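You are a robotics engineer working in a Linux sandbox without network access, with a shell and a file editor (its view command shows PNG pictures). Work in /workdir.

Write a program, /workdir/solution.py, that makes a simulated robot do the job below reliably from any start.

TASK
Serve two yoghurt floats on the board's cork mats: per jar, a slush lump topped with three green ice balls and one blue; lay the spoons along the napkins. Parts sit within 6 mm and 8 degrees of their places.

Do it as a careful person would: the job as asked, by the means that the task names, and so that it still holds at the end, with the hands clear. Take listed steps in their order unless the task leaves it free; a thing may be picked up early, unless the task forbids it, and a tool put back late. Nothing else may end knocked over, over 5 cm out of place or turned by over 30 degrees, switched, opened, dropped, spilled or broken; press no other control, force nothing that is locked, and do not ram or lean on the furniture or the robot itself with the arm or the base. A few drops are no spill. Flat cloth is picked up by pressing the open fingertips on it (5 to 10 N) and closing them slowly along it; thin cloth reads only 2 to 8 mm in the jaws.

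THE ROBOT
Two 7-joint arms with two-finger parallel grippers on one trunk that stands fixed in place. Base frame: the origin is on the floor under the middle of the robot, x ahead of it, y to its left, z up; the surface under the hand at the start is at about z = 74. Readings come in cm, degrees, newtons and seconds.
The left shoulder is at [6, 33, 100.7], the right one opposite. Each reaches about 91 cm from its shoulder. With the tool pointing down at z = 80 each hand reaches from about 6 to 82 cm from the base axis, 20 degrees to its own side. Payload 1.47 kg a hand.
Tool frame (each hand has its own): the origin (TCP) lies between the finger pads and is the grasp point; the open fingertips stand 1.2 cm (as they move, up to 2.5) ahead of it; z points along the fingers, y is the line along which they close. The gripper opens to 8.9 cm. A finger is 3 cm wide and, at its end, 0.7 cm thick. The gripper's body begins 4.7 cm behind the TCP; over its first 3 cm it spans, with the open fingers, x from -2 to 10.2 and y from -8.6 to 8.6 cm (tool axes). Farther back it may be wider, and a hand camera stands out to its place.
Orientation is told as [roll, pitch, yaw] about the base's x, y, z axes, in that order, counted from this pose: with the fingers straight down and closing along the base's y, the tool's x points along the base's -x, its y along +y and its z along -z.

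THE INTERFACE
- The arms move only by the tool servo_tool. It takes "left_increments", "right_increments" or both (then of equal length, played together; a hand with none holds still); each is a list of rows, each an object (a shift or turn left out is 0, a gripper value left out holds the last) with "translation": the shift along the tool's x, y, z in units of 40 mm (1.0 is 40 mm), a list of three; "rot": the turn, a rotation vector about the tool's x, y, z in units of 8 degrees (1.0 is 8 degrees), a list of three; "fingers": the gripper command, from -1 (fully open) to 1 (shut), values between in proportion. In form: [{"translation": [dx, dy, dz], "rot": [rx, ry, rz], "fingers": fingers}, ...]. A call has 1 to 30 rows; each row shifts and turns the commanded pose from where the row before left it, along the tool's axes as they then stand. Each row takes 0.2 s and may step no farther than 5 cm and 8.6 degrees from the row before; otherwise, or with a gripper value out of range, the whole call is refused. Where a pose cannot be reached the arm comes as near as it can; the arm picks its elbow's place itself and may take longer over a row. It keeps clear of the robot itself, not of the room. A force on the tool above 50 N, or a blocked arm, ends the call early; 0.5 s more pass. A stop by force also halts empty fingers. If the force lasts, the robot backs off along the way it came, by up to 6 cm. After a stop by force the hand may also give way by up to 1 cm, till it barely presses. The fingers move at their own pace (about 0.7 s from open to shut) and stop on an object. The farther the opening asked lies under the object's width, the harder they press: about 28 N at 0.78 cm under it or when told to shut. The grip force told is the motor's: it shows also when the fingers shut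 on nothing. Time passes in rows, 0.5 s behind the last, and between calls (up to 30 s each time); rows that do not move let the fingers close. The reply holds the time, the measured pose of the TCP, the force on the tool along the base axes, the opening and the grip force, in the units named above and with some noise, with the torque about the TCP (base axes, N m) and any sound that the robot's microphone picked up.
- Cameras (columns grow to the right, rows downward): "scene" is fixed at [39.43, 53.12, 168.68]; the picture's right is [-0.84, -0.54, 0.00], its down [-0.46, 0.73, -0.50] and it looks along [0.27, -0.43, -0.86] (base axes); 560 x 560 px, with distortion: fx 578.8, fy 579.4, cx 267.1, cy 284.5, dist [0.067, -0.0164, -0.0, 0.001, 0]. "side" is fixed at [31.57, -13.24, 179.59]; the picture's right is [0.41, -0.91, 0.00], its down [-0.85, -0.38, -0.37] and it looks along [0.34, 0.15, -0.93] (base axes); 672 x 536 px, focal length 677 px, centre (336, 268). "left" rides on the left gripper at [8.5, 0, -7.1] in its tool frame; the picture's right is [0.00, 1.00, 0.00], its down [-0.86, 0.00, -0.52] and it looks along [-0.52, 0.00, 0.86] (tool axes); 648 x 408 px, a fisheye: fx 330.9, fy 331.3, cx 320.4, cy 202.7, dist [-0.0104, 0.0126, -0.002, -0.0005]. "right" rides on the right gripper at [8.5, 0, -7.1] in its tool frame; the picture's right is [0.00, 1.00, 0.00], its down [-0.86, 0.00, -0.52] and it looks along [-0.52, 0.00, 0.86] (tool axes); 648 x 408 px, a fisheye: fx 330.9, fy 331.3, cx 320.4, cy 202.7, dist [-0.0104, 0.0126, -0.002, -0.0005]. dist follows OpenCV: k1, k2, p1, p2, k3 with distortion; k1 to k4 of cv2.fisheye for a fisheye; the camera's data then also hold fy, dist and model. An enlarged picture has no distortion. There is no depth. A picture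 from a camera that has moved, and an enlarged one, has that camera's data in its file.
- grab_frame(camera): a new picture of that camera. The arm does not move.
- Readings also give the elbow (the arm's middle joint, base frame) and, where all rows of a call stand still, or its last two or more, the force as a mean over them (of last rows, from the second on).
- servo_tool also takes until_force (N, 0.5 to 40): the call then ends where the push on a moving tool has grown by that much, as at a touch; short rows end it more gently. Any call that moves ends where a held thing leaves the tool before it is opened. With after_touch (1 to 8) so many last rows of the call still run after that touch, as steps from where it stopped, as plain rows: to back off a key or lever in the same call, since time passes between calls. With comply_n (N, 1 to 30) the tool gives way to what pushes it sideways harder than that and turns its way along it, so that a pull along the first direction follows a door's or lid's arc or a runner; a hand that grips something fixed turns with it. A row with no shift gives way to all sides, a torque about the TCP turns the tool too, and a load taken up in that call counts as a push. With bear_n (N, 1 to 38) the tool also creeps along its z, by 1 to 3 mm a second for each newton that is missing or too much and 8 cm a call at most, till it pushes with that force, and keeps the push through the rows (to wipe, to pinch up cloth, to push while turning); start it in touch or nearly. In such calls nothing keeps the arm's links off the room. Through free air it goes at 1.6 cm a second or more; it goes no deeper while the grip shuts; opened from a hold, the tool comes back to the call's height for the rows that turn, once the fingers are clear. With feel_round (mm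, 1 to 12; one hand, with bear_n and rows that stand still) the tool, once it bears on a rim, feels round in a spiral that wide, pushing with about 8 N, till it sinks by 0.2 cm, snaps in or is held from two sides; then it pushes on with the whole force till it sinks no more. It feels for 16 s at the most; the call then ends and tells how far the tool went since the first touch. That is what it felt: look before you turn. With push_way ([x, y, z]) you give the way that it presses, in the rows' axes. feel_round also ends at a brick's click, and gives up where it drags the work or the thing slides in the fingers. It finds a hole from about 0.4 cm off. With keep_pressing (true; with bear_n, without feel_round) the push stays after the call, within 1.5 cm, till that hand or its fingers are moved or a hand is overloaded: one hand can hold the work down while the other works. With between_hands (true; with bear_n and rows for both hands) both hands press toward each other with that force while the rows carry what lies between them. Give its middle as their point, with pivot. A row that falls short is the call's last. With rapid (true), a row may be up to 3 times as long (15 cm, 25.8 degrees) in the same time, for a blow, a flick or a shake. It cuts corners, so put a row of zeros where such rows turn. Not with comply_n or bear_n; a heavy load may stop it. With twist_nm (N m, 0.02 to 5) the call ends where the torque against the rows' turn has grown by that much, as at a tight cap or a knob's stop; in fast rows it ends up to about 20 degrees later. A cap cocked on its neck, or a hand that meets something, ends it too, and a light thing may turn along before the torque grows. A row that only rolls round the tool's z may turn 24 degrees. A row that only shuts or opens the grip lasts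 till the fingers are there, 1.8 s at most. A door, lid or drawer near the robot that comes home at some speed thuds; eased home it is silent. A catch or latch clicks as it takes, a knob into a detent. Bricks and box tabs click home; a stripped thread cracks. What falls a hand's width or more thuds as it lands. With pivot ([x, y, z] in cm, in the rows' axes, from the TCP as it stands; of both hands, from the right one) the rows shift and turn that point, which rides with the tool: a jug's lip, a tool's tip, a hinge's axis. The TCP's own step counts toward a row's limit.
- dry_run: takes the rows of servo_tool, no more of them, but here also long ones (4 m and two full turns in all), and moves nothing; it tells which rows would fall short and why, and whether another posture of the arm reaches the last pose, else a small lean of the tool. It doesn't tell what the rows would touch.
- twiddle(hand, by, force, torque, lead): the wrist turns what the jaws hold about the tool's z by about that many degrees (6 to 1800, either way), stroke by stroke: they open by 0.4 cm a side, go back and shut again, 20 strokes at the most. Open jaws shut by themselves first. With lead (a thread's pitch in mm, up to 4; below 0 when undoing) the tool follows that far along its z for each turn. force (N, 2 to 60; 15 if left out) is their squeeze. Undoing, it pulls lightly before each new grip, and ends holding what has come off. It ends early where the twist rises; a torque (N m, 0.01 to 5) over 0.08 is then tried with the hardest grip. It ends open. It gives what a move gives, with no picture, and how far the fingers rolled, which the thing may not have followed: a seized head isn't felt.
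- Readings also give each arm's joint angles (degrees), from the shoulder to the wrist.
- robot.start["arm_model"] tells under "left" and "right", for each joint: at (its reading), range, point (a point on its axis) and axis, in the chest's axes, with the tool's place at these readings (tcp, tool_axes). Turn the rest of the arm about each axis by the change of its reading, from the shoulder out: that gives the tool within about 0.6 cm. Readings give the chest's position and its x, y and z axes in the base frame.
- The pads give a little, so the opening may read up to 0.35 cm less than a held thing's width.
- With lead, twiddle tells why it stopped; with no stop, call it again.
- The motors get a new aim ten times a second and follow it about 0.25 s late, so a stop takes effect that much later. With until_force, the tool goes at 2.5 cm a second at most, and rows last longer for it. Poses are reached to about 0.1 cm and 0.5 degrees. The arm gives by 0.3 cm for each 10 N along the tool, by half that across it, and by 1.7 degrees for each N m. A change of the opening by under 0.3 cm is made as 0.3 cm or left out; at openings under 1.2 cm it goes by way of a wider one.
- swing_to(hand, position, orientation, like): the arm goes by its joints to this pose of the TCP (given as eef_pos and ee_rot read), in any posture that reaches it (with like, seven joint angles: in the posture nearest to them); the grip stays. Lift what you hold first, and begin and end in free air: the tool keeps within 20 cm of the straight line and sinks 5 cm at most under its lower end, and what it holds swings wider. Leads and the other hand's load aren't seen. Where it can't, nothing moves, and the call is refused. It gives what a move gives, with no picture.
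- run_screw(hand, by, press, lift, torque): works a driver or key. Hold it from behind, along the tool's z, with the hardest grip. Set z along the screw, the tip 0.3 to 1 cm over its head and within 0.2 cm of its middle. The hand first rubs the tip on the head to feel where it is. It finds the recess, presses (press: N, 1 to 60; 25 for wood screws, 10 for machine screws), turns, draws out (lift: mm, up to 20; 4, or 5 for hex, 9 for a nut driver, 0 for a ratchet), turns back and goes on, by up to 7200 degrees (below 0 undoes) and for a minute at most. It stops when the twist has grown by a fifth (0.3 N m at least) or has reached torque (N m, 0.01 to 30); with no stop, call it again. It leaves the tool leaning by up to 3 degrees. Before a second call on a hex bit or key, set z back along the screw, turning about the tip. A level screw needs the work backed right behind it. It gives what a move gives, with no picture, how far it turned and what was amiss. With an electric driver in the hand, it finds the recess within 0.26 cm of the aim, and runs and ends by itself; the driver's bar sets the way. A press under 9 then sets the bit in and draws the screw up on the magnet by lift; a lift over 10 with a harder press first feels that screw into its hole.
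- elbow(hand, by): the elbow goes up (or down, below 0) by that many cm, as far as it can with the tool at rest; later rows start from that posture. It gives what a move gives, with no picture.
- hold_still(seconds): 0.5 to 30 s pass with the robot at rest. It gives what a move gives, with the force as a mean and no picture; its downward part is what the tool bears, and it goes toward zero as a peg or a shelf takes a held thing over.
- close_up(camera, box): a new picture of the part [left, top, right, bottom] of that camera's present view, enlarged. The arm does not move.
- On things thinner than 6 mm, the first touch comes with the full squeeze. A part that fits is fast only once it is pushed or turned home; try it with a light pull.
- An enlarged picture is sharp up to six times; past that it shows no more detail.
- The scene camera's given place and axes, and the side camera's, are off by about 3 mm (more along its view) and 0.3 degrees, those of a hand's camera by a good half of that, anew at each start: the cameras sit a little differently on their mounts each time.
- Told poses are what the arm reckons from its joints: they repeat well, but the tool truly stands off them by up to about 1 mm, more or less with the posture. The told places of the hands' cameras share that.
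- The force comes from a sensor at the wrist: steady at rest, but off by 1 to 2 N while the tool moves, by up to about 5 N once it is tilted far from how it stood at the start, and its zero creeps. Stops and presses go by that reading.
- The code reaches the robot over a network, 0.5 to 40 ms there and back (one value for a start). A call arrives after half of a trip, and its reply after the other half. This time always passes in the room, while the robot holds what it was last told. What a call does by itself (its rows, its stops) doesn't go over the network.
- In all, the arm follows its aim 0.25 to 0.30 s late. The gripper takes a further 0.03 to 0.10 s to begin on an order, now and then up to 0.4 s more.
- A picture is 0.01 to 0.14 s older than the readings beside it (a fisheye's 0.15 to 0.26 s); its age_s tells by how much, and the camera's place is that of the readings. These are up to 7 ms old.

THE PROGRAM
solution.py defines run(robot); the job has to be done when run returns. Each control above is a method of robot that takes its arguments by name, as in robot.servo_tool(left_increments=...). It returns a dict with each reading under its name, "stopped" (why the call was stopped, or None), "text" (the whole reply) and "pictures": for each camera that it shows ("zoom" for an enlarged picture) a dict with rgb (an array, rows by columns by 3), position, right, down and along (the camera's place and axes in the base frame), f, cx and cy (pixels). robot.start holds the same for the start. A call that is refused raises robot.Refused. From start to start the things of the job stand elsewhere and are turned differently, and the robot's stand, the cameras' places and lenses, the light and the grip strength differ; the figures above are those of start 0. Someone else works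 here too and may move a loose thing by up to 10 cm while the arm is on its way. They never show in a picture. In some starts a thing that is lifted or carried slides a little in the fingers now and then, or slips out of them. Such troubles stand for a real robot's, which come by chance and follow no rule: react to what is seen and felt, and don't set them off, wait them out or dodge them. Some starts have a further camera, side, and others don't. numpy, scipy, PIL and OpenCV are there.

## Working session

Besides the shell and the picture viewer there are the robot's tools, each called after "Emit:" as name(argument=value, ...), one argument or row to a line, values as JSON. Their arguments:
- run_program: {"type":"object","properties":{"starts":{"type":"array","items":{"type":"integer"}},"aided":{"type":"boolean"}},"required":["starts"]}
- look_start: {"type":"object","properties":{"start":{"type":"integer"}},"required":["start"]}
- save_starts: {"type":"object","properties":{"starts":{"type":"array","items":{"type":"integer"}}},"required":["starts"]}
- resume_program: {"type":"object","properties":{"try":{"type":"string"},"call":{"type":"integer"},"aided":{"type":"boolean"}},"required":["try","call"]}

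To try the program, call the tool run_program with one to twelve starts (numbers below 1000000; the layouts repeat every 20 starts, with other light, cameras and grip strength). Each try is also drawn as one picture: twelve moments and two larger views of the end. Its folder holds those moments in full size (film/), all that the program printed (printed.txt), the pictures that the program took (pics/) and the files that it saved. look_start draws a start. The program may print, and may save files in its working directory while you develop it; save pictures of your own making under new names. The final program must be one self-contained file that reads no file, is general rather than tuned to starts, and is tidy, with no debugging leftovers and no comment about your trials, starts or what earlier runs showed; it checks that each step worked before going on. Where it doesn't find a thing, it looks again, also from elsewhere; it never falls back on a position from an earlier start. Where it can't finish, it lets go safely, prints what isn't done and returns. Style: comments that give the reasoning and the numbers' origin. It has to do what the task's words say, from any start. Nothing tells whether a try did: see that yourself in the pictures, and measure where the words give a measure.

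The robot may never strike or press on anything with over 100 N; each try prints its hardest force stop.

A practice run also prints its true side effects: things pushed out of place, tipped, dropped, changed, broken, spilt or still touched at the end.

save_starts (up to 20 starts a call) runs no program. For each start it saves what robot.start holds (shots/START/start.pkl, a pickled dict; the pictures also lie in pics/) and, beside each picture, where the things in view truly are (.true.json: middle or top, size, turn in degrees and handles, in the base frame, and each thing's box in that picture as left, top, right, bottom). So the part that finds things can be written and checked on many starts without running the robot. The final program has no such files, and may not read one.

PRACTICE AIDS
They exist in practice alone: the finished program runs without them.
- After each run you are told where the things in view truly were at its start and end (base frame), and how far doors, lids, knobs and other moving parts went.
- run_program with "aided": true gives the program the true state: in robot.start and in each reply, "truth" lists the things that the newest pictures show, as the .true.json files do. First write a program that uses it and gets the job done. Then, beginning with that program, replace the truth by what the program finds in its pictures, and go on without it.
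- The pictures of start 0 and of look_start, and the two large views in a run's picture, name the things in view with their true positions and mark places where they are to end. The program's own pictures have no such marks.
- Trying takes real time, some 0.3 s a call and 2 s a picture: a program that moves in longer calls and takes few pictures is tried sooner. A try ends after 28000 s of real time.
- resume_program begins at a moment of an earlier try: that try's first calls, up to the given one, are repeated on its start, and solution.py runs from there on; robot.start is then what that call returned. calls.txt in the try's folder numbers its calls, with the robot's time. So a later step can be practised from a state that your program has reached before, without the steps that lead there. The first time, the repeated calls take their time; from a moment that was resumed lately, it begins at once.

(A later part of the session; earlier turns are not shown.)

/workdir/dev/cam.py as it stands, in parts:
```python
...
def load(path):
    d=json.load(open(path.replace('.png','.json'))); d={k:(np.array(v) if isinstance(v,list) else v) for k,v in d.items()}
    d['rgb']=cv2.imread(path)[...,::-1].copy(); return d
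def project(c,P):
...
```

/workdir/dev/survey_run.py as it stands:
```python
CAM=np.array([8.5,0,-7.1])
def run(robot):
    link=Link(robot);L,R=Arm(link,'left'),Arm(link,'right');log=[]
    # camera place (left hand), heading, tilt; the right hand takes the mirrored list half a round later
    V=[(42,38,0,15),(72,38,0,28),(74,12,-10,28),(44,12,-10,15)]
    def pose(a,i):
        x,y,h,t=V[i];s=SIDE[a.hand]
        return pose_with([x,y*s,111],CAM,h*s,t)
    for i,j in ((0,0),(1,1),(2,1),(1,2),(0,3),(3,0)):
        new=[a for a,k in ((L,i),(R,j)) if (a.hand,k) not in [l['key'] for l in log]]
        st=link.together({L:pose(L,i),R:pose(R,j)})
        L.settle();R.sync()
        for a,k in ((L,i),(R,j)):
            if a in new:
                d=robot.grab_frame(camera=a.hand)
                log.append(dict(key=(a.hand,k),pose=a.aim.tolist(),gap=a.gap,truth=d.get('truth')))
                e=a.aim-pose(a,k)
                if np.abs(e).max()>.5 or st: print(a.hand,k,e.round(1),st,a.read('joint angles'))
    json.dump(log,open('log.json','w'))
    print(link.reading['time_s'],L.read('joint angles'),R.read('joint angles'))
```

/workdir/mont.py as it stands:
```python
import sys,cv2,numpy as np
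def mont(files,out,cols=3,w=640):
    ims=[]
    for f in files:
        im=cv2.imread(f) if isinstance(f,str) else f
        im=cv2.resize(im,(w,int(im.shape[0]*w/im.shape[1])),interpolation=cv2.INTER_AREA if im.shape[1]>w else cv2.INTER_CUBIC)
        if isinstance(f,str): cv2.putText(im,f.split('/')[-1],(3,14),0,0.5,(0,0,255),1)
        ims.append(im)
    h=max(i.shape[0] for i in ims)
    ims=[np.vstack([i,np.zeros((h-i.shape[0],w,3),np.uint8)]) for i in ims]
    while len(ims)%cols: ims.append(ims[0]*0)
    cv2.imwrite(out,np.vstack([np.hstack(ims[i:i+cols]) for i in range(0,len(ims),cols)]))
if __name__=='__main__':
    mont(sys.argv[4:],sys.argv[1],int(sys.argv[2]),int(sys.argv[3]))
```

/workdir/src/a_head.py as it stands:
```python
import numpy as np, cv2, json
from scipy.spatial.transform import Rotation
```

View /workdir/m.png

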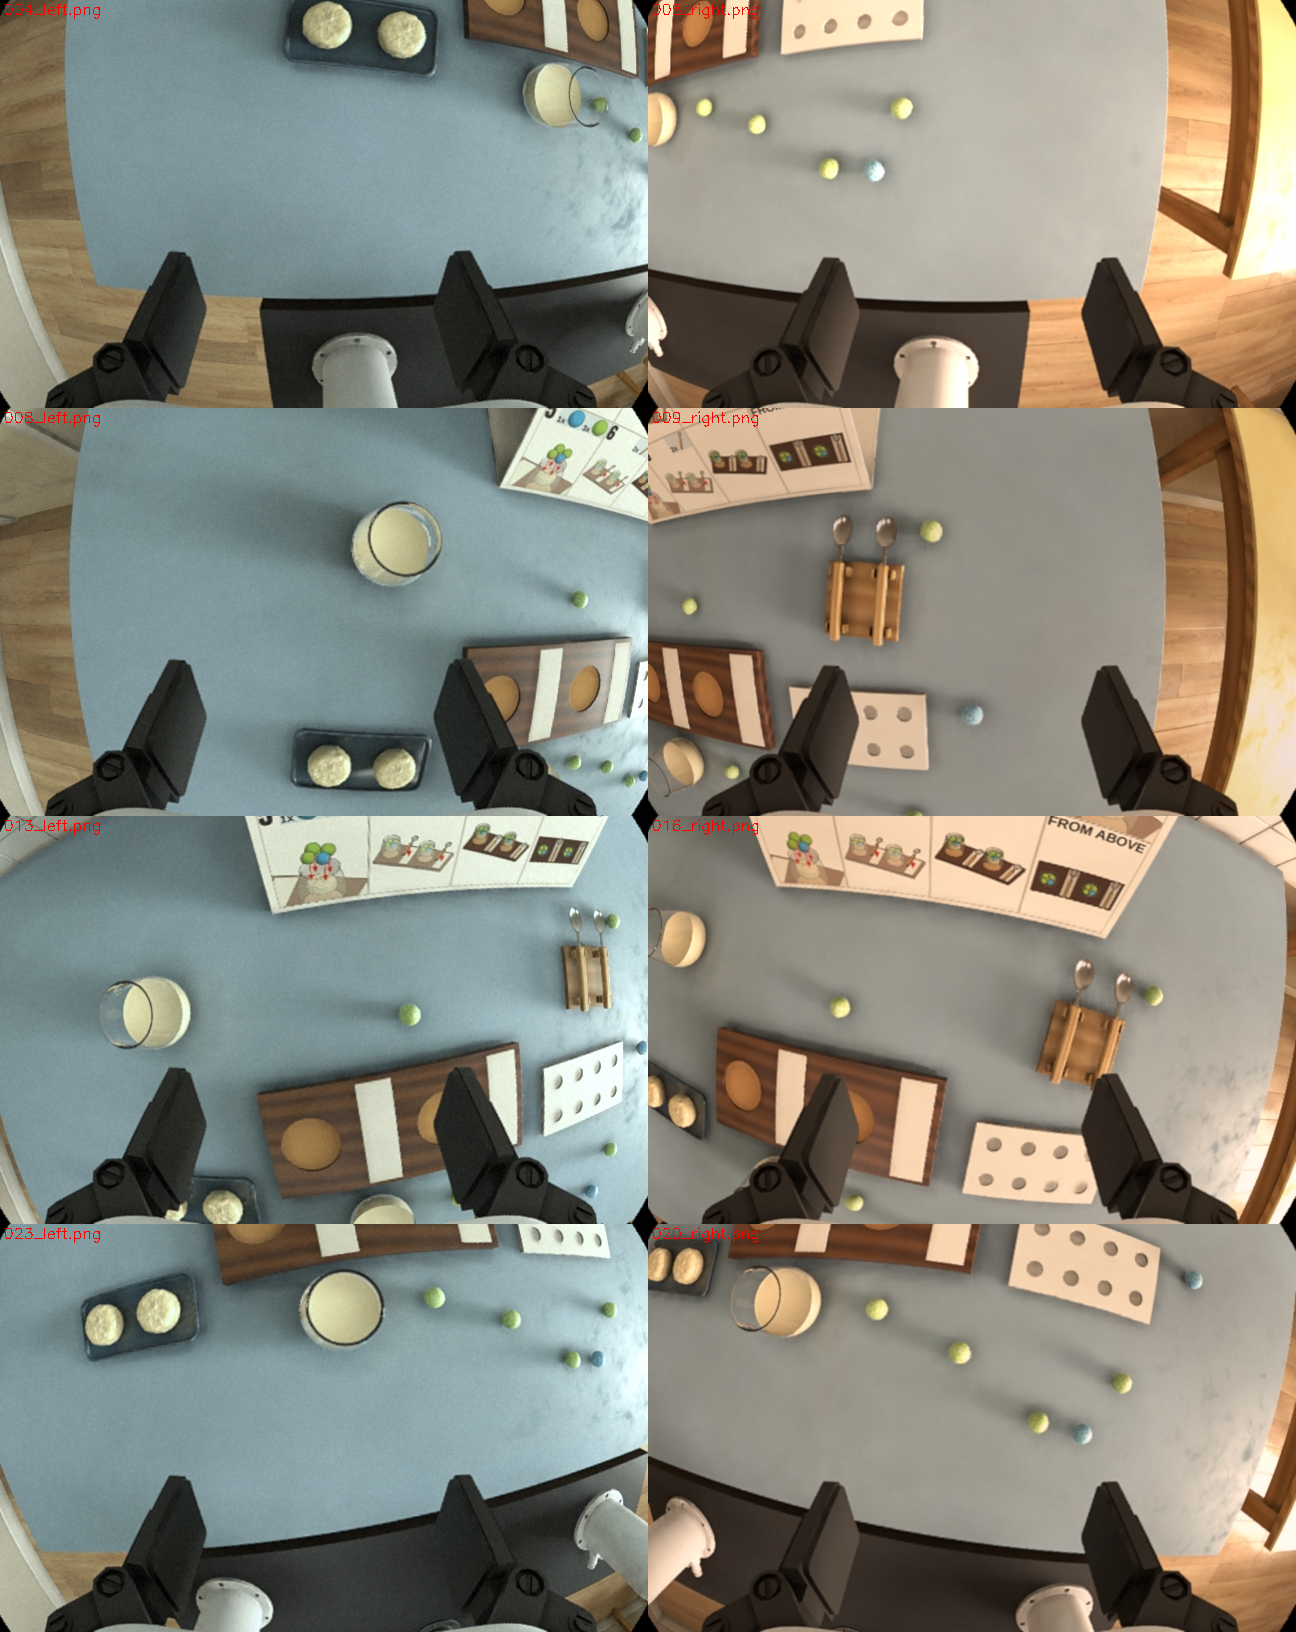

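View /workdir/m2.png

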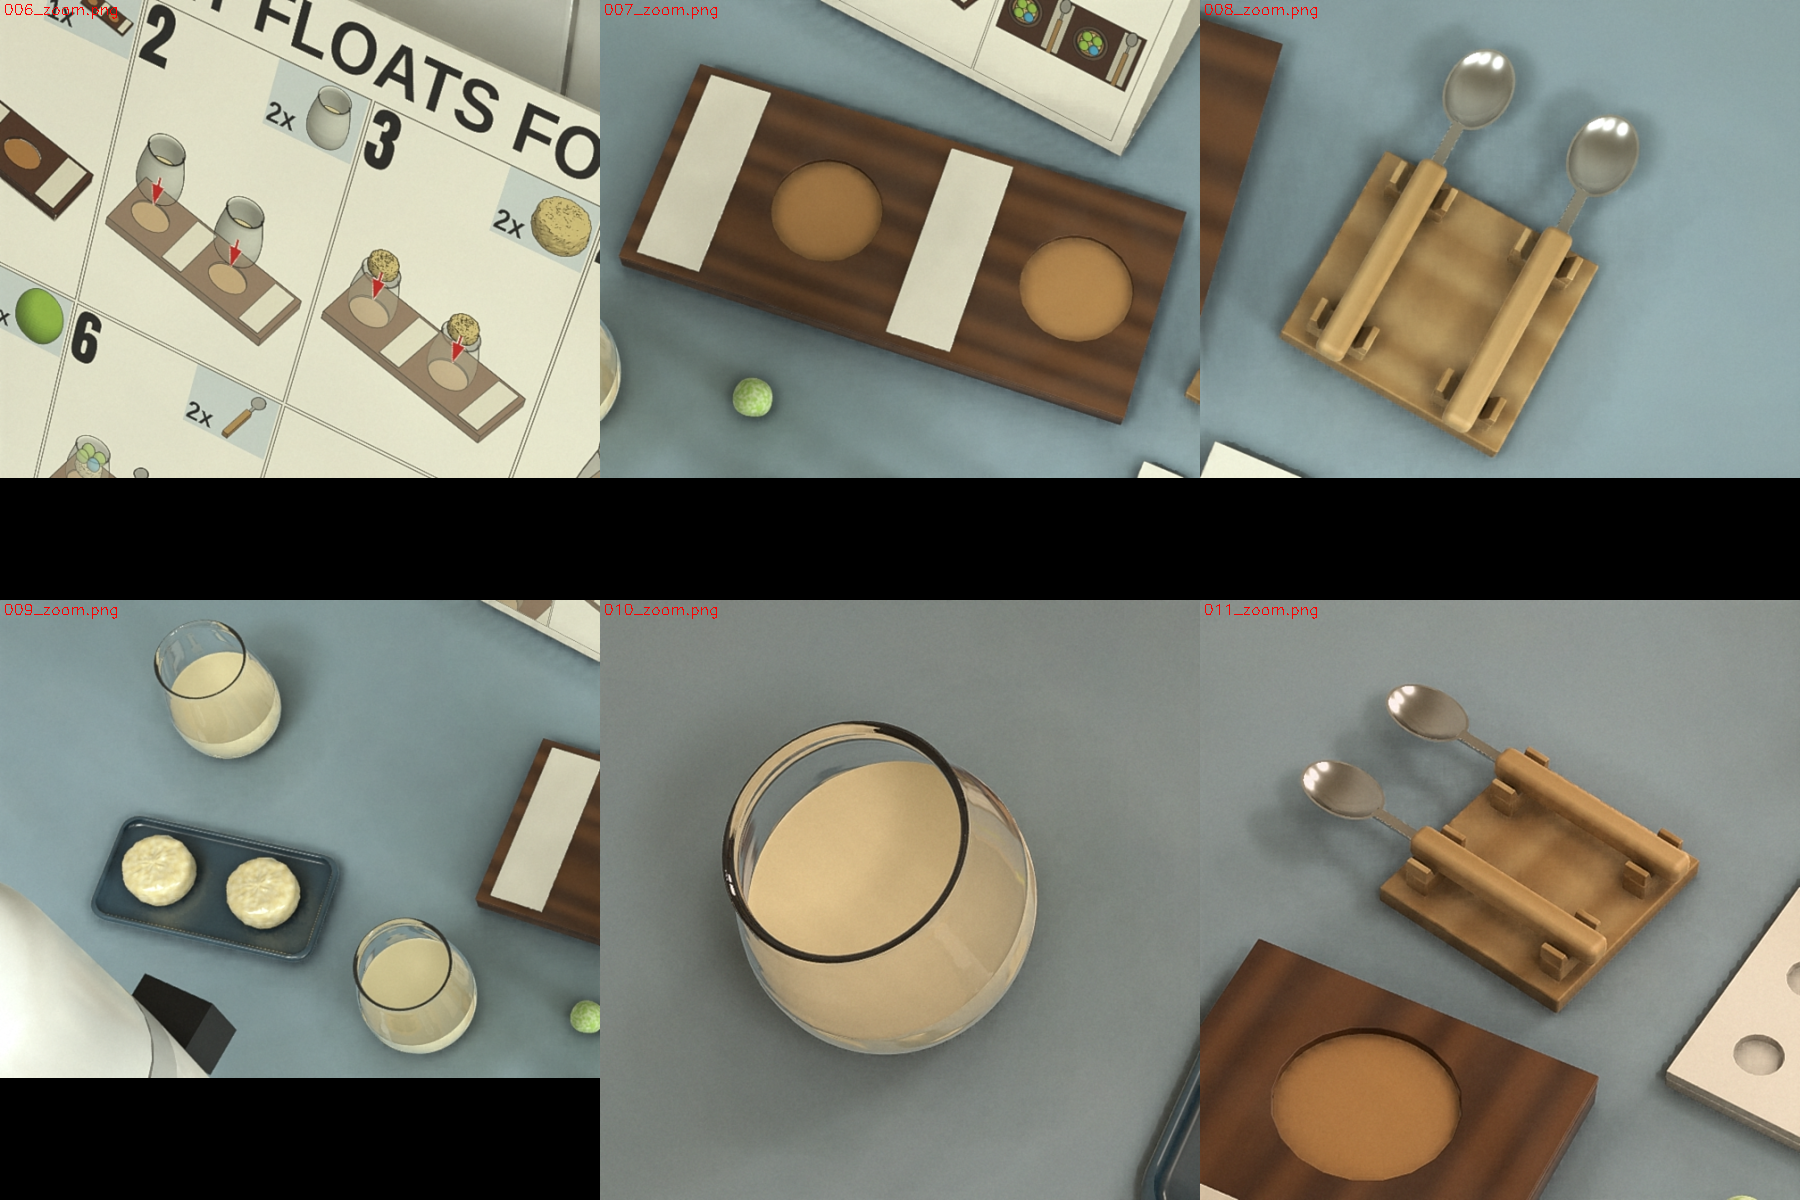

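```bash
cd /workdir && cat > dev/t_col.py <<'E'
import sys,glob,pickle,numpy as np,cv2
sys.path.insert(0,'dev');from cam import *
rows=[]
for s in list(range(40))+list(range(5040,5060)):
    o=[]
    for h in ('left','right'):
        c=load(f'shots/{s}/pics/000_{h}.png')
        X,Y=np.meshgrid(np.arange(26,44.),np.arange(-40,40.));P=np.stack([X,Y,X*0+74],-1).reshape(-1,3)
        uv=project(c,P);ok=(uv[:,0]>40)&(uv[:,0]<600)&(uv[:,1]>0)&(uv[:,1]<240)
        o.append(np.median(c['rgb'][uv[ok,1].astype(int),uv[ok,0].astype(int)],0).astype(int))
    print(s,*o,end=' | ' if s%2==0 else '\n')
E
ls shots/0/pics; python3 dev/t_col.py
```

```text
000_left.json
000_left.png
000_left.true.json
000_right.json
000_right.png
000_right.true.json
000_scene.json
000_scene.png
000_scene.true.json
000_side.json
000_side.png
000_side.true.json
0 [149 162 160] [163 181 179] | 1 [174 184 180] [164 172 170]
2 [-9223372036854775808 -9223372036854775808 -9223372036854775808] [158 171 165] | 3 [138 147 141] [147 159 159]
4 [163 177 179] [168 181 182] | 5 [135 160 165] [152 150 141]
6 [129 144 149] [154 167 168] | 7 [142 150 146] [143 157 157]
8 [126 137 131] [143 158 154] | 9 [171 194 201] [146 160 166]
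10 [142 155 160] [146 156 158] | 11 [137 157 169] [152 177 190]
12 [165 169 167] [165 179 177] | 13 [153 167 170] [167 178 181]
14 [165 184 194] [154 175 187] | 15 [143 162 162] [134 158 168]
16 [156 166 166] [154 167 171] | 17 [153 176 193] [135 156 171]
18 [157 171 174] [144 160 164] | 19 [135 152 159] [132 164 180]
20 [141 160 170] [165 182 187] | 21 [134 156 170] [138 155 162]
22 [132 143 144] [151 170 178] | 23 [137 151 156] [163 182 185]
24 [111 121 128] [136 161 177] | 25 [144 157 162] [124 150 165]
26 [155 172 176] [196 217 217] | 27 [191 203 200] [138 154 156]
28 [148 156 150] [128 142 137] | 29 [125 138 140] [136 153 150]
30 [167 176 175] [145 151 151] | 31 [150 169 173] [169 174 168]
32 [147 164 168] [174 186 189] | 33 [158 179 186] [153 168 174]
34 [176 186 185] [145 168 173] | 35 [139 160 165] [101 115 121]
36 [158 178 188] [164 185 196] | 37 [116 124 116] [136 143 135]
38 [145 165 174] [153 177 188] | 39 [168 180 192] [160 176 186]
5040 [151 169 177] [132 152 162] | 5041 [153 171 173] [163 180 183]
5042 [-9223372036854775808 -9223372036854775808 -9223372036854775808] [139 154 165] | 5043 [159 163 160] [165 176 174]
5044 [166 180 177] [131 146 147] | 5045 [140 160 167] [141 159 169]
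5046 [140 149 151] [241 229 211] | 5047 [145 157 166] [147 162 173]
5048 [132 152 159] [133 155 159] | 5049 [197 206 209] [176 188 190]
5050 [128 131 130] [163 164 162] | 5051 [248 254 254] [167 168 166]
5052 [165 176 177] [112 127 132] | 5053 [125 137 143] [135 141 138]
5054 [157 175 182] [154 174 185] | 5055 [133 145 148] [141 158 167]
5056 [181 201 209] [159 174 179] | 5057 [140 162 175] [154 169 177]
5058 [134 135 124] [135 121 110] | 5059 [147 155 160] [138 149 154]
numpy/_core/fromnumeric.py:3860: RuntimeWarning: Mean of empty slice.
  return _methods._mean(a, axis=axis, dtype=dtype,
numpy/_core/_methods.py:136: RuntimeWarning: invalid value encountered in divide
  ret = um.true_divide(
/workdir/dev/t_col.py:10: RuntimeWarning: invalid value encountered in cast
  o.append(np.median(c['rgb'][uv[ok,1].astype(int),uv[ok,0].astype(int)],0).astype(int))
```

```bash
cd /workdir && sed -i 's/V=\[.*/V=[(44,38,0,18),(69,38,0,26),(70,12,-10,26),(45,12,-10,18)]/' dev/survey_run.py && sed -i 's/^                if np.abs(e).max()>.5.*//; s/^    print(link.reading.*//' dev/survey_run.py && cat src/a_head.py src/b_arm.py dev/survey_run.py > solution.py && python3 -c "import solution"
```

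```text
(no output)
```

Emit:
run_program(
  starts=[5051,5046,5058,35,37,5052,27,5049],
  aided=true,
)

```text
start 5051: the program ran to its end; ended at 26 s after 20 calls; force stops 0; side effects: none; picture: runs/011_start5051/film.png
truly, at the start (base frame, cm): serving board middle [69.4, 17.4, 74.9], turned -84.0 degrees; glass jar middle [52.7, 23.5, 78.6], turned -166.0 degrees; slush lump middle [53.4, 51.0, 75.7], turned -59.0 degrees; float spoon middle [80.8, -5.4, 76.1], turned -75.0 degrees; green ice ball middle [69.1, -3.5, 75.2], turned 161.0 degrees; green ice ball middle [47.1, -22.6, 75.2], turned 86.0 degrees; green ice ball middle [41.4, -27.9, 75.2], turned -56.0 degrees; blue ice ball middle [36.3, -7.7, 75.2], turned 85.0 degrees; glass jar middle [78.3, 53.1, 78.6], turned 116.0 degrees; slush lump middle [57.5, 44.1, 75.7], turned -59.0 degrees; float spoon middle [82.1, -10.4, 76.1], turned -75.0 degrees; green ice ball middle [73.1, -25.4, 75.2], turned 169.0 degrees; green ice ball middle [47.8, 14.2, 75.2], turned 138.0 degrees; green ice ball middle [41.2, 7.5, 75.2], turned 51.0 degrees; blue ice ball middle [49.0, 8.7, 75.2], turned -100.0 degrees; ice ball mould middle [55.5, -14.0, 74.4], turned -90.0 degrees
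truly, at the end (base frame, cm): serving board middle [69.4, 17.4, 74.9], turned -84.0 degrees; glass jar middle [52.7, 23.5, 78.6], turned -166.0 degrees; slush lump middle [53.4, 51.0, 75.7], turned -59.0 degrees; float spoon middle [80.8, -5.4, 76.1], turned -75.0 degrees; green ice ball middle [69.1, -3.5, 75.2], turned 161.0 degrees; green ice ball middle [47.1, -22.6, 75.2], turned 86.0 degrees; green ice ball middle [41.4, -27.9, 75.2], turned -56.0 degrees; blue ice ball middle [36.3, -7.7, 75.2], turned 85.0 degrees; glass jar middle [78.3, 53.1, 78.6], turned 116.0 degrees; slush lump middle [57.5, 44.1, 75.7], turned -59.0 degrees; float spoon middle [82.1, -10.4, 76.1], turned -75.0 degrees; green ice ball middle [73.1, -25.4, 75.2], turned 169.0 degrees; green ice ball middle [47.8, 14.2, 75.2], turned 138.0 degrees; green ice ball middle [41.2, 7.5, 75.2], turned 51.0 degrees; blue ice ball middle [49.0, 8.7, 75.2], turned -100.0 degrees; ice ball mould middle [55.5, -14.0, 74.4], turned -90.0 degrees

start 5046: the program ran to its end; ended at 25 s after 20 calls; force stops 0; side effects: none; picture: runs/011_start5046/film.png
truly, at the start (base frame, cm): serving board middle [43.5, 2.9, 74.9], turned 10.0 degrees; glass jar middle [57.3, 41.9, 78.6], turned -148.0 degrees; slush lump middle [58.8, 28.7, 75.7], turned -54.0 degrees; float spoon middle [70.8, -23.1, 76.1], turned -81.0 degrees; green ice ball middle [66.9, -8.2, 75.2], turned -153.0 degrees; green ice ball middle [51.1, -11.8, 75.2], turned 31.0 degrees; green ice ball middle [33.7, -27.9, 75.2], turned -101.0 degrees; blue ice ball middle [48.9, -42.2, 75.2], turned 130.0 degrees; glass jar middle [75.9, 15.7, 78.6], turned 85.0 degrees; slush lump middle [63.5, 22.2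, 75.7], turned -54.0 degrees; float spoon middle [71.6, -28.3, 76.1], turned -81.0 degrees; green ice ball middle [44.5, -21.5, 75.2], turned -67.0 degrees; green ice ball middle [51.4, -31.1, 75.7], turned -2.0 degrees; green ice ball middle [73.6, -14.5, 75.2], turned -90.0 degrees; blue ice ball middle [61.1, -46.8, 75.2], turned -144.0 degrees; ice ball mould middle [53.7, -28.8, 74.4], turned -86.0 degrees
truly, at the end (base frame, cm): serving board middle [43.5, 2.9, 74.9], turned 10.0 degrees; glass jar middle [57.3, 41.9, 78.6], turned -148.0 degrees; slush lump middle [58.8, 28.7, 75.7], turned -54.0 degrees; float spoon middle [70.8, -23.1, 76.1], turned -81.0 degrees; green ice ball middle [66.9, -8.2, 75.2], turned -153.0 degrees; green ice ball middle [51.1, -11.8, 75.2], turned 31.0 degrees; green ice ball middle [33.7, -27.9, 75.2], turned -101.0 degrees; blue ice ball middle [48.9, -42.2, 75.2], turned 130.0 degrees; glass jar middle [75.9, 15.7, 78.6], turned 85.0 degrees; slush lump middle [63.5, 22.2, 75.7], turned -54.0 degrees; float spoon middle [71.6, -28.3, 76.1], turned -81.0 degrees; green ice ball middle [44.5, -21.5, 75.2], turned -67.0 degrees; green ice ball middle [51.4, -31.1, 75.7], turned -2.0 degrees; green ice ball middle [73.6, -14.5, 75.2], turned -90.0 degrees; blue ice ball middle [61.1, -46.8, 75.2], turned -144.0 degrees; ice ball mould middle [53.7, -28.8, 74.4], turned -86.0 degrees

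start 5058: the program ran to its end; ended at 24 s after 20 calls; force stops 0; side effects: none; picture: runs/011_start5058/film.png
truly, at the start (base frame, cm): serving board middle [57.0, 5.5, 74.9], turned -87.0 degrees; glass jar middle [71.5, 3.5, 78.6], turned -80.0 degrees; slush lump middle [41.4, 31.4, 75.7], turned -100.0 degrees; float spoon middle [71.3, -19.8, 76.1], turned -88.0 degrees; green ice ball middle [43.4, -2.7, 75.2], turned -40.0 degrees; green ice ball middle [72.1, -32.9, 75.2], turned -99.0 degrees; green ice ball middle [66.6, -34.8, 75.2], turned -61.0 degrees; blue ice ball middle [32.8, -21.2, 75.2], turned 44.0 degrees; glass jar middle [62.9, 34.2, 78.6], turned -17.0 degrees; slush lump middle [40.0, 23.5, 75.7], turned -100.0 degrees; float spoon middle [71.5, -25.0, 76.1], turned -88.0 degrees; green ice ball middle [47.5, -38.8, 75.2], turned -39.0 degrees; green ice ball middle [72.9, -4.7, 75.2], turned -137.0 degrees; green ice ball middle [68.0, -6.1, 75.2], turned -91.0 degrees; blue ice ball middle [34.4, -9.1, 75.2], turned 145.0 degrees; ice ball mould middle [55.5, -24.0, 74.4], turned -90.0 degrees
truly, at the end (base frame, cm): serving board middle [57.0, 5.5, 74.9], turned -87.0 degrees; glass jar middle [71.5, 3.5, 78.6], turned -80.0 degrees; slush lump middle [41.4, 31.4, 75.7], turned -100.0 degrees; float spoon middle [71.3, -19.8, 76.1], turned -88.0 degrees; green ice ball middle [43.4, -2.7, 75.2], turned -40.0 degrees; green ice ball middle [72.1, -32.9, 75.2], turned -99.0 degrees; green ice ball middle [66.6, -34.8, 75.2], turned -61.0 degrees; blue ice ball middle [32.8, -21.2, 75.2], turned 44.0 degrees; glass jar middle [62.9, 34.2, 78.6], turned -17.0 degrees; slush lump middle [40.0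, 23.5, 75.7], turned -100.0 degrees; float spoon middle [71.5, -25.0, 76.1], turned -88.0 degrees; green ice ball middle [47.5, -38.8, 75.2], turned -39.0 degrees; green ice ball middle [72.9, -4.7, 75.2], turned -137.0 degrees; green ice ball middle [68.0, -6.1, 75.2], turned -91.0 degrees; blue ice ball middle [34.4, -9.1, 75.2], turned 145.0 degrees; slush dish middle [40.7, 27.4, 74.4], turned -100.0 degrees

start 35: the program ran to its end; ended at 26 s after 20 calls; force stops 0; side effects: none; picture: runs/011_start35/film.png
truly, at the start (base frame, cm): serving board middle [49.3, 8.9, 74.9], turned 0.0 degrees; glass jar middle [75.4, 11.9, 78.6], turned -124.0 degrees; slush lump middle [49.8, 34.0, 75.7], turned -92.0 degrees; float spoon middle [74.4, -25.3, 76.1], turned -84.0 degrees; green ice ball middle [43.9, -34.7, 75.2], turned -177.0 degrees; green ice ball middle [61.6, -3.1, 75.2], turned -167.0 degrees; green ice ball middle [57.3, -15.8, 75.2], turned -176.0 degrees; blue ice ball middle [39.8, -18.6, 75.2], turned -88.0 degrees; glass jar middle [76.6, -12.0, 78.6], turned 58.0 degrees; slush lump middle [49.5, 26.0, 75.7], turned -92.0 degrees; float spoon middle [75.0, -30.5, 76.1], turned -84.0 degrees; green ice ball middle [50.3, -9.2, 75.2], turned -11.0 degrees; green ice ball middle [62.8, -12.8, 75.2], turned -153.0 degrees; green ice ball middle [47.6, -41.5, 75.2], turned -50.0 degrees; blue ice ball middle [67.5, -13.1, 75.2], turned 12.0 degrees; ice ball mould middle [55.5, -29.0, 74.4], turned -90.0 degrees
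truly, at the end (base frame, cm): serving board middle [49.3, 8.9, 74.9], turned 0.0 degrees; glass jar middle [75.4, 11.9, 78.6], turned -124.0 degrees; slush lump middle [49.8, 34.0, 75.7], turned -92.0 degrees; float spoon middle [74.4, -25.3, 76.1], turned -84.0 degrees; green ice ball middle [43.9, -34.7, 75.2], turned -177.0 degrees; green ice ball middle [61.6, -3.1, 75.2], turned -167.0 degrees; green ice ball middle [57.3, -15.8, 75.2], turned -176.0 degrees; blue ice ball middle [39.8, -18.6, 75.2], turned -88.0 degrees; glass jar middle [76.6, -12.0, 78.6], turned 58.0 degrees; slush lump middle [49.5, 26.0, 75.7], turned -92.0 degrees; float spoon middle [75.0, -30.5, 76.1], turned -84.0 degrees; green ice ball middle [50.3, -9.2, 75.2], turned -11.0 degrees; green ice ball middle [62.8, -12.8, 75.2], turned -153.0 degrees; green ice ball middle [47.6, -41.5, 75.2], turned -50.0 degrees; blue ice ball middle [67.5, -13.1, 75.2], turned 12.0 degrees; ice ball mould middle [55.5, -29.0, 74.4], turned -90.0 degrees

start 37: the program ran to its end; ended at 24 s after 20 calls; force stops 0; side effects: none; picture: runs/011_start37/film.png
truly, at the start (base frame, cm): serving board middle [64.3, -7.0, 74.9], turned 5.0 degrees; glass jar middle [83.3, 30.5, 78.6], turned 162.0 degrees; slush lump middle [47.5, 26.6, 75.7], turned -51.0 degrees; float spoon middle [71.2, -31.0, 76.1], turned -110.0 degrees; green ice ball middle [77.1, -43.6, 75.2], turned -101.0 degrees; green ice ball middle [62.1, -45.6, 75.2], turned -14.0 degrees; green ice ball middle [53.1, -35.2, 75.7], turned -86.0 degrees; blue ice ball middle [78.9, -22.0, 75.2], turned -140.0 degrees; glass jar middle [76.1, 11.4, 78.6], turned 36.0 degrees; slush lump middle [52.6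, 20.4, 75.7], turned -51.0 degrees; float spoon middle [69.4, -35.9, 76.1], turned -110.0 degrees; green ice ball middle [39.4, -35.2, 75.2], turned 41.0 degrees; green ice ball middle [66.8, -20.7, 75.2], turned -18.0 degrees; green ice ball middle [35.9, -45.2, 75.2], turned 19.0 degrees; blue ice ball middle [33.9, -27.9, 75.2], turned 107.0 degrees; ice ball mould middle [55.6, -33.1, 74.4], turned -90.0 degrees
truly, at the end (base frame, cm): serving board middle [64.3, -7.0, 74.9], turned 5.0 degrees; glass jar middle [83.3, 30.5, 78.6], turned 162.0 degrees; slush lump middle [47.5, 26.6, 75.7], turned -51.0 degrees; float spoon middle [71.2, -31.0, 76.1], turned -110.0 degrees; green ice ball middle [77.1, -43.6, 75.2], turned -101.0 degrees; green ice ball middle [62.1, -45.6, 75.2], turned -14.0 degrees; green ice ball middle [53.1, -35.2, 75.7], turned -86.0 degrees; blue ice ball middle [78.9, -22.0, 75.2], turned -140.0 degrees; glass jar middle [76.1, 11.4, 78.6], turned 36.0 degrees; slush lump middle [52.6, 20.4, 75.7], turned -51.0 degrees; float spoon middle [69.4, -35.9, 76.1], turned -110.0 degrees; green ice ball middle [39.4, -35.2, 75.2], turned 41.0 degrees; green ice ball middle [66.8, -20.7, 75.2], turned -18.0 degrees; green ice ball middle [35.9, -45.2, 75.2], turned 19.0 degrees; blue ice ball middle [33.9, -27.9, 75.2], turned 107.0 degrees; slush dish middle [50.0, 23.5, 74.4], turned -51.0 degrees

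start 5052: the program ran to its end; ended at 25 s after 20 calls; force stops 0; side effects: none; picture: runs/011_start5052/film.png
truly, at the start (base frame, cm): serving board middle [57.4, 9.2, 74.9], turned -89.0 degrees; glass jar middle [69.5, 44.5, 78.6], turned 18.0 degrees; slush lump middle [51.1, 41.1, 75.7], turned -77.0 degrees; float spoon middle [74.1, -17.9, 76.1], turned -100.0 degrees; green ice ball middle [50.3, -38.1, 75.2], turned 30.0 degrees; green ice ball middle [45.1, 2.3, 75.2], turned -161.0 degrees; green ice ball middle [35.6, -13.9, 75.2], turned -80.0 degrees; blue ice ball middle [46.5, -8.1, 75.2], turned 145.0 degrees; glass jar middle [76.6, 8.5, 78.6], turned 176.0 degrees; slush lump middle [52.9, 33.3, 75.7], turned -77.0 degrees; float spoon middle [73.2, -23.1, 76.1], turned -100.0 degrees; green ice ball middle [69.3, 4.1, 75.2], turned 179.0 degrees; green ice ball middle [38.6, 9.1, 75.2], turned -172.0 degrees; green ice ball middle [74.9, -7.1, 75.2], turned 71.0 degrees; blue ice ball middle [41.9, -20.0, 75.2], turned 99.0 degrees; ice ball mould middle [55.5, -19.0, 74.4], turned -90.0 degrees
truly, at the end (base frame, cm): serving board middle [57.4, 9.2, 74.9], turned -89.0 degrees; glass jar middle [69.5, 44.5, 78.6], turned 18.0 degrees; slush lump middle [51.1, 41.1, 75.7], turned -77.0 degrees; float spoon middle [74.1, -17.9, 76.1], turned -100.0 degrees; green ice ball middle [50.3, -38.1, 75.2], turned 30.0 degrees; green ice ball middle [45.1, 2.3, 75.2], turned -161.0 degrees; green ice ball middle [35.6, -13.9, 75.2], turned -80.0 degrees; blue ice ball middle [46.5, -8.1, 75.2], turned 145.0 degrees; glass jar middle [76.6, 8.5, 78.6], turned 176.0 degrees; slush lump middle [52.9, 33.3,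 75.7], turned -77.0 degrees; float spoon middle [73.2, -23.1, 76.1], turned -100.0 degrees; green ice ball middle [69.3, 4.1, 75.2], turned 179.0 degrees; green ice ball middle [38.6, 9.1, 75.2], turned -172.0 degrees; green ice ball middle [74.9, -7.1, 75.2], turned 71.0 degrees; blue ice ball middle [41.9, -20.0, 75.2], turned 99.0 degrees; ice ball mould middle [55.5, -19.0, 74.4], turned -90.0 degrees

start 27: the program ran to its end; ended at 27 s after 20 calls; force stops 0; side effects: none; picture: runs/011_start27/film.png
truly, at the start (base frame, cm): serving board middle [58.0, 10.0, 74.9], turned -90.0 degrees; glass jar middle [75.1, 45.6, 78.6], turned 17.0 degrees; slush lump middle [52.0, 44.0, 75.7], turned -80.0 degrees; float spoon middle [73.7, -20.1, 76.1], turned -98.0 degrees; green ice ball middle [47.2, -3.9, 75.2], turned -84.0 degrees; green ice ball middle [47.2, 19.7, 75.2], turned 46.0 degrees; green ice ball middle [42.7, -33.6, 75.2], turned -124.0 degrees; blue ice ball middle [44.6, -11.0, 75.2], turned -85.0 degrees; glass jar middle [72.2, 11.3, 78.6], turned -56.0 degrees; slush lump middle [53.4, 36.1, 75.7], turned -80.0 degrees; float spoon middle [73.0, -25.2, 76.1], turned -98.0 degrees; green ice ball middle [76.0, 2.3, 75.2], turned -157.0 degrees; green ice ball middle [44.6, -28.4, 75.2], turned 172.0 degrees; green ice ball middle [63.9, -34.3, 75.2], turned -8.0 degrees; blue ice ball middle [70.5, -1.0, 75.2], turned 173.0 degrees; ice ball mould middle [55.5, -19.0, 74.4], turned -90.0 degrees
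truly, at the end (base frame, cm): serving board middle [58.0, 10.0, 74.9], turned -90.0 degrees; glass jar middle [75.1, 45.6, 78.6], turned 17.0 degrees; slush lump middle [52.0, 44.0, 75.7], turned -80.0 degrees; float spoon middle [73.7, -20.1, 76.1], turned -98.0 degrees; green ice ball middle [47.2, -3.9, 75.2], turned -84.0 degrees; green ice ball middle [47.2, 19.7, 75.2], turned 46.0 degrees; green ice ball middle [42.7, -33.6, 75.2], turned -124.0 degrees; blue ice ball middle [44.6, -11.0, 75.2], turned -85.0 degrees; glass jar middle [72.2, 11.3, 78.6], turned -56.0 degrees; slush lump middle [53.4, 36.1, 75.7], turned -80.0 degrees; float spoon middle [73.0, -25.2, 76.1], turned -98.0 degrees; green ice ball middle [76.0, 2.3, 75.2], turned -157.0 degrees; green ice ball middle [44.6, -28.4, 75.2], turned 172.0 degrees; green ice ball middle [63.9, -34.3, 75.2], turned -8.0 degrees; blue ice ball middle [70.5, -1.0, 75.2], turned 173.0 degrees; ice ball mould middle [55.5, -19.0, 74.4], turned -90.0 degrees

start 5049: the program ran to its end; ended at 24 s after 20 calls; force stops 0; side effects: none; picture: runs/011_start5049/film.png
truly, at the start (base frame, cm): serving board middle [61.5, -1.6, 74.9], turned -97.0 degrees; glass jar middle [82.7, 17.2, 78.6], turned 86.0 degrees; slush lump middle [56.2, 30.4, 75.7], turned -125.0 degrees; float spoon middle [71.4, -26.4, 76.1], turned -87.0 degrees; green ice ball middle [39.4, -9.7, 75.2], turned -155.0 degrees; green ice ball middle [50.0, -44.8, 75.2], turned -50.0 degrees; green ice ball middle [31.0, -21.4, 75.2], turned 159.0 degrees; blue ice ball middle [49.7, 7.0, 75.2], turned -97.0 degrees; glass jar middle [84.1, 31.7, 78.6], turned 138.0 degrees; slush lump middle [51.7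, 23.9, 75.7], turned -125.0 degrees; float spoon middle [71.6, -31.6, 76.1], turned -87.0 degrees; green ice ball middle [44.7, -18.5, 75.2], turned -91.0 degrees; green ice ball middle [76.0, -19.0, 75.2], turned 168.0 degrees; green ice ball middle [59.7, -43.2, 75.2], turned -35.0 degrees; blue ice ball middle [45.7, -34.8, 75.2], turned -89.0 degrees; slush dish middle [53.9, 27.1, 74.4], turned -125.0 degrees
truly, at the end (base frame, cm): serving board middle [61.5, -1.6, 74.9], turned -97.0 degrees; glass jar middle [82.7, 17.2, 78.6], turned 86.0 degrees; slush lump middle [56.2, 30.4, 75.7], turned -125.0 degrees; float spoon middle [71.4, -26.4, 76.1], turned -87.0 degrees; green ice ball middle [39.4, -9.7, 75.2], turned -155.0 degrees; green ice ball middle [50.0, -44.8, 75.2], turned -50.0 degrees; green ice ball middle [31.0, -21.4, 75.2], turned 159.0 degrees; blue ice ball middle [49.7, 7.0, 75.2], turned -97.0 degrees; glass jar middle [84.1, 31.7, 78.6], turned 138.0 degrees; slush lump middle [51.7, 23.9, 75.7], turned -125.0 degrees; float spoon middle [71.6, -31.6, 76.1], turned -87.0 degrees; green ice ball middle [44.7, -18.5, 75.2], turned -91.0 degrees; green ice ball middle [76.0, -19.0, 75.2], turned 168.0 degrees; green ice ball middle [59.7, -43.2, 75.2], turned -35.0 degrees; blue ice ball middle [45.7, -34.8, 75.2], turned -89.0 degrees; ice ball mould middle [55.5, -29.0, 74.4], turned -90.0 degrees
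```

```bash
cd /workdir && cat > dev/data.py <<'E'
import sys,glob,json,os,numpy as np,cv2
sys.path.insert(0,'/workdir/dev');sys.path.insert(0,'/workdir')
from cam import *
def survey(run):
    log=json.load(open(run+'/log.json'))
    fs=sorted(f for f in glob.glob(run+'/pics/*.png') if not os.path.basename(f).startswith('000'))
    assert len(fs)==len(log),(run,len(fs),len(log))
    for l,f in zip(log,fs): l['file']=f; l['pic']=load(f)
    return log
SURVEYS=sorted(glob.glob('/workdir/runs/010_*')+glob.glob('/workdir/runs/011_*'))
E
python3 - <<'E'
import sys;sys.path.insert(0,'dev')
from data import *
from mont import mont
fs=[]
for s in (5051,5046,5058,35):
    l=survey(f'runs/011_start{s}')
    d={tuple(x['key']):x['file'] for x in l}
    fs+=[d['left',1],d['left',3],d['right',1]] if s==5051 else [d['left',2],d['right',0],d['right',1]]
mont(fs,'m.png',3,600)
E
```

```text
(no output)
```

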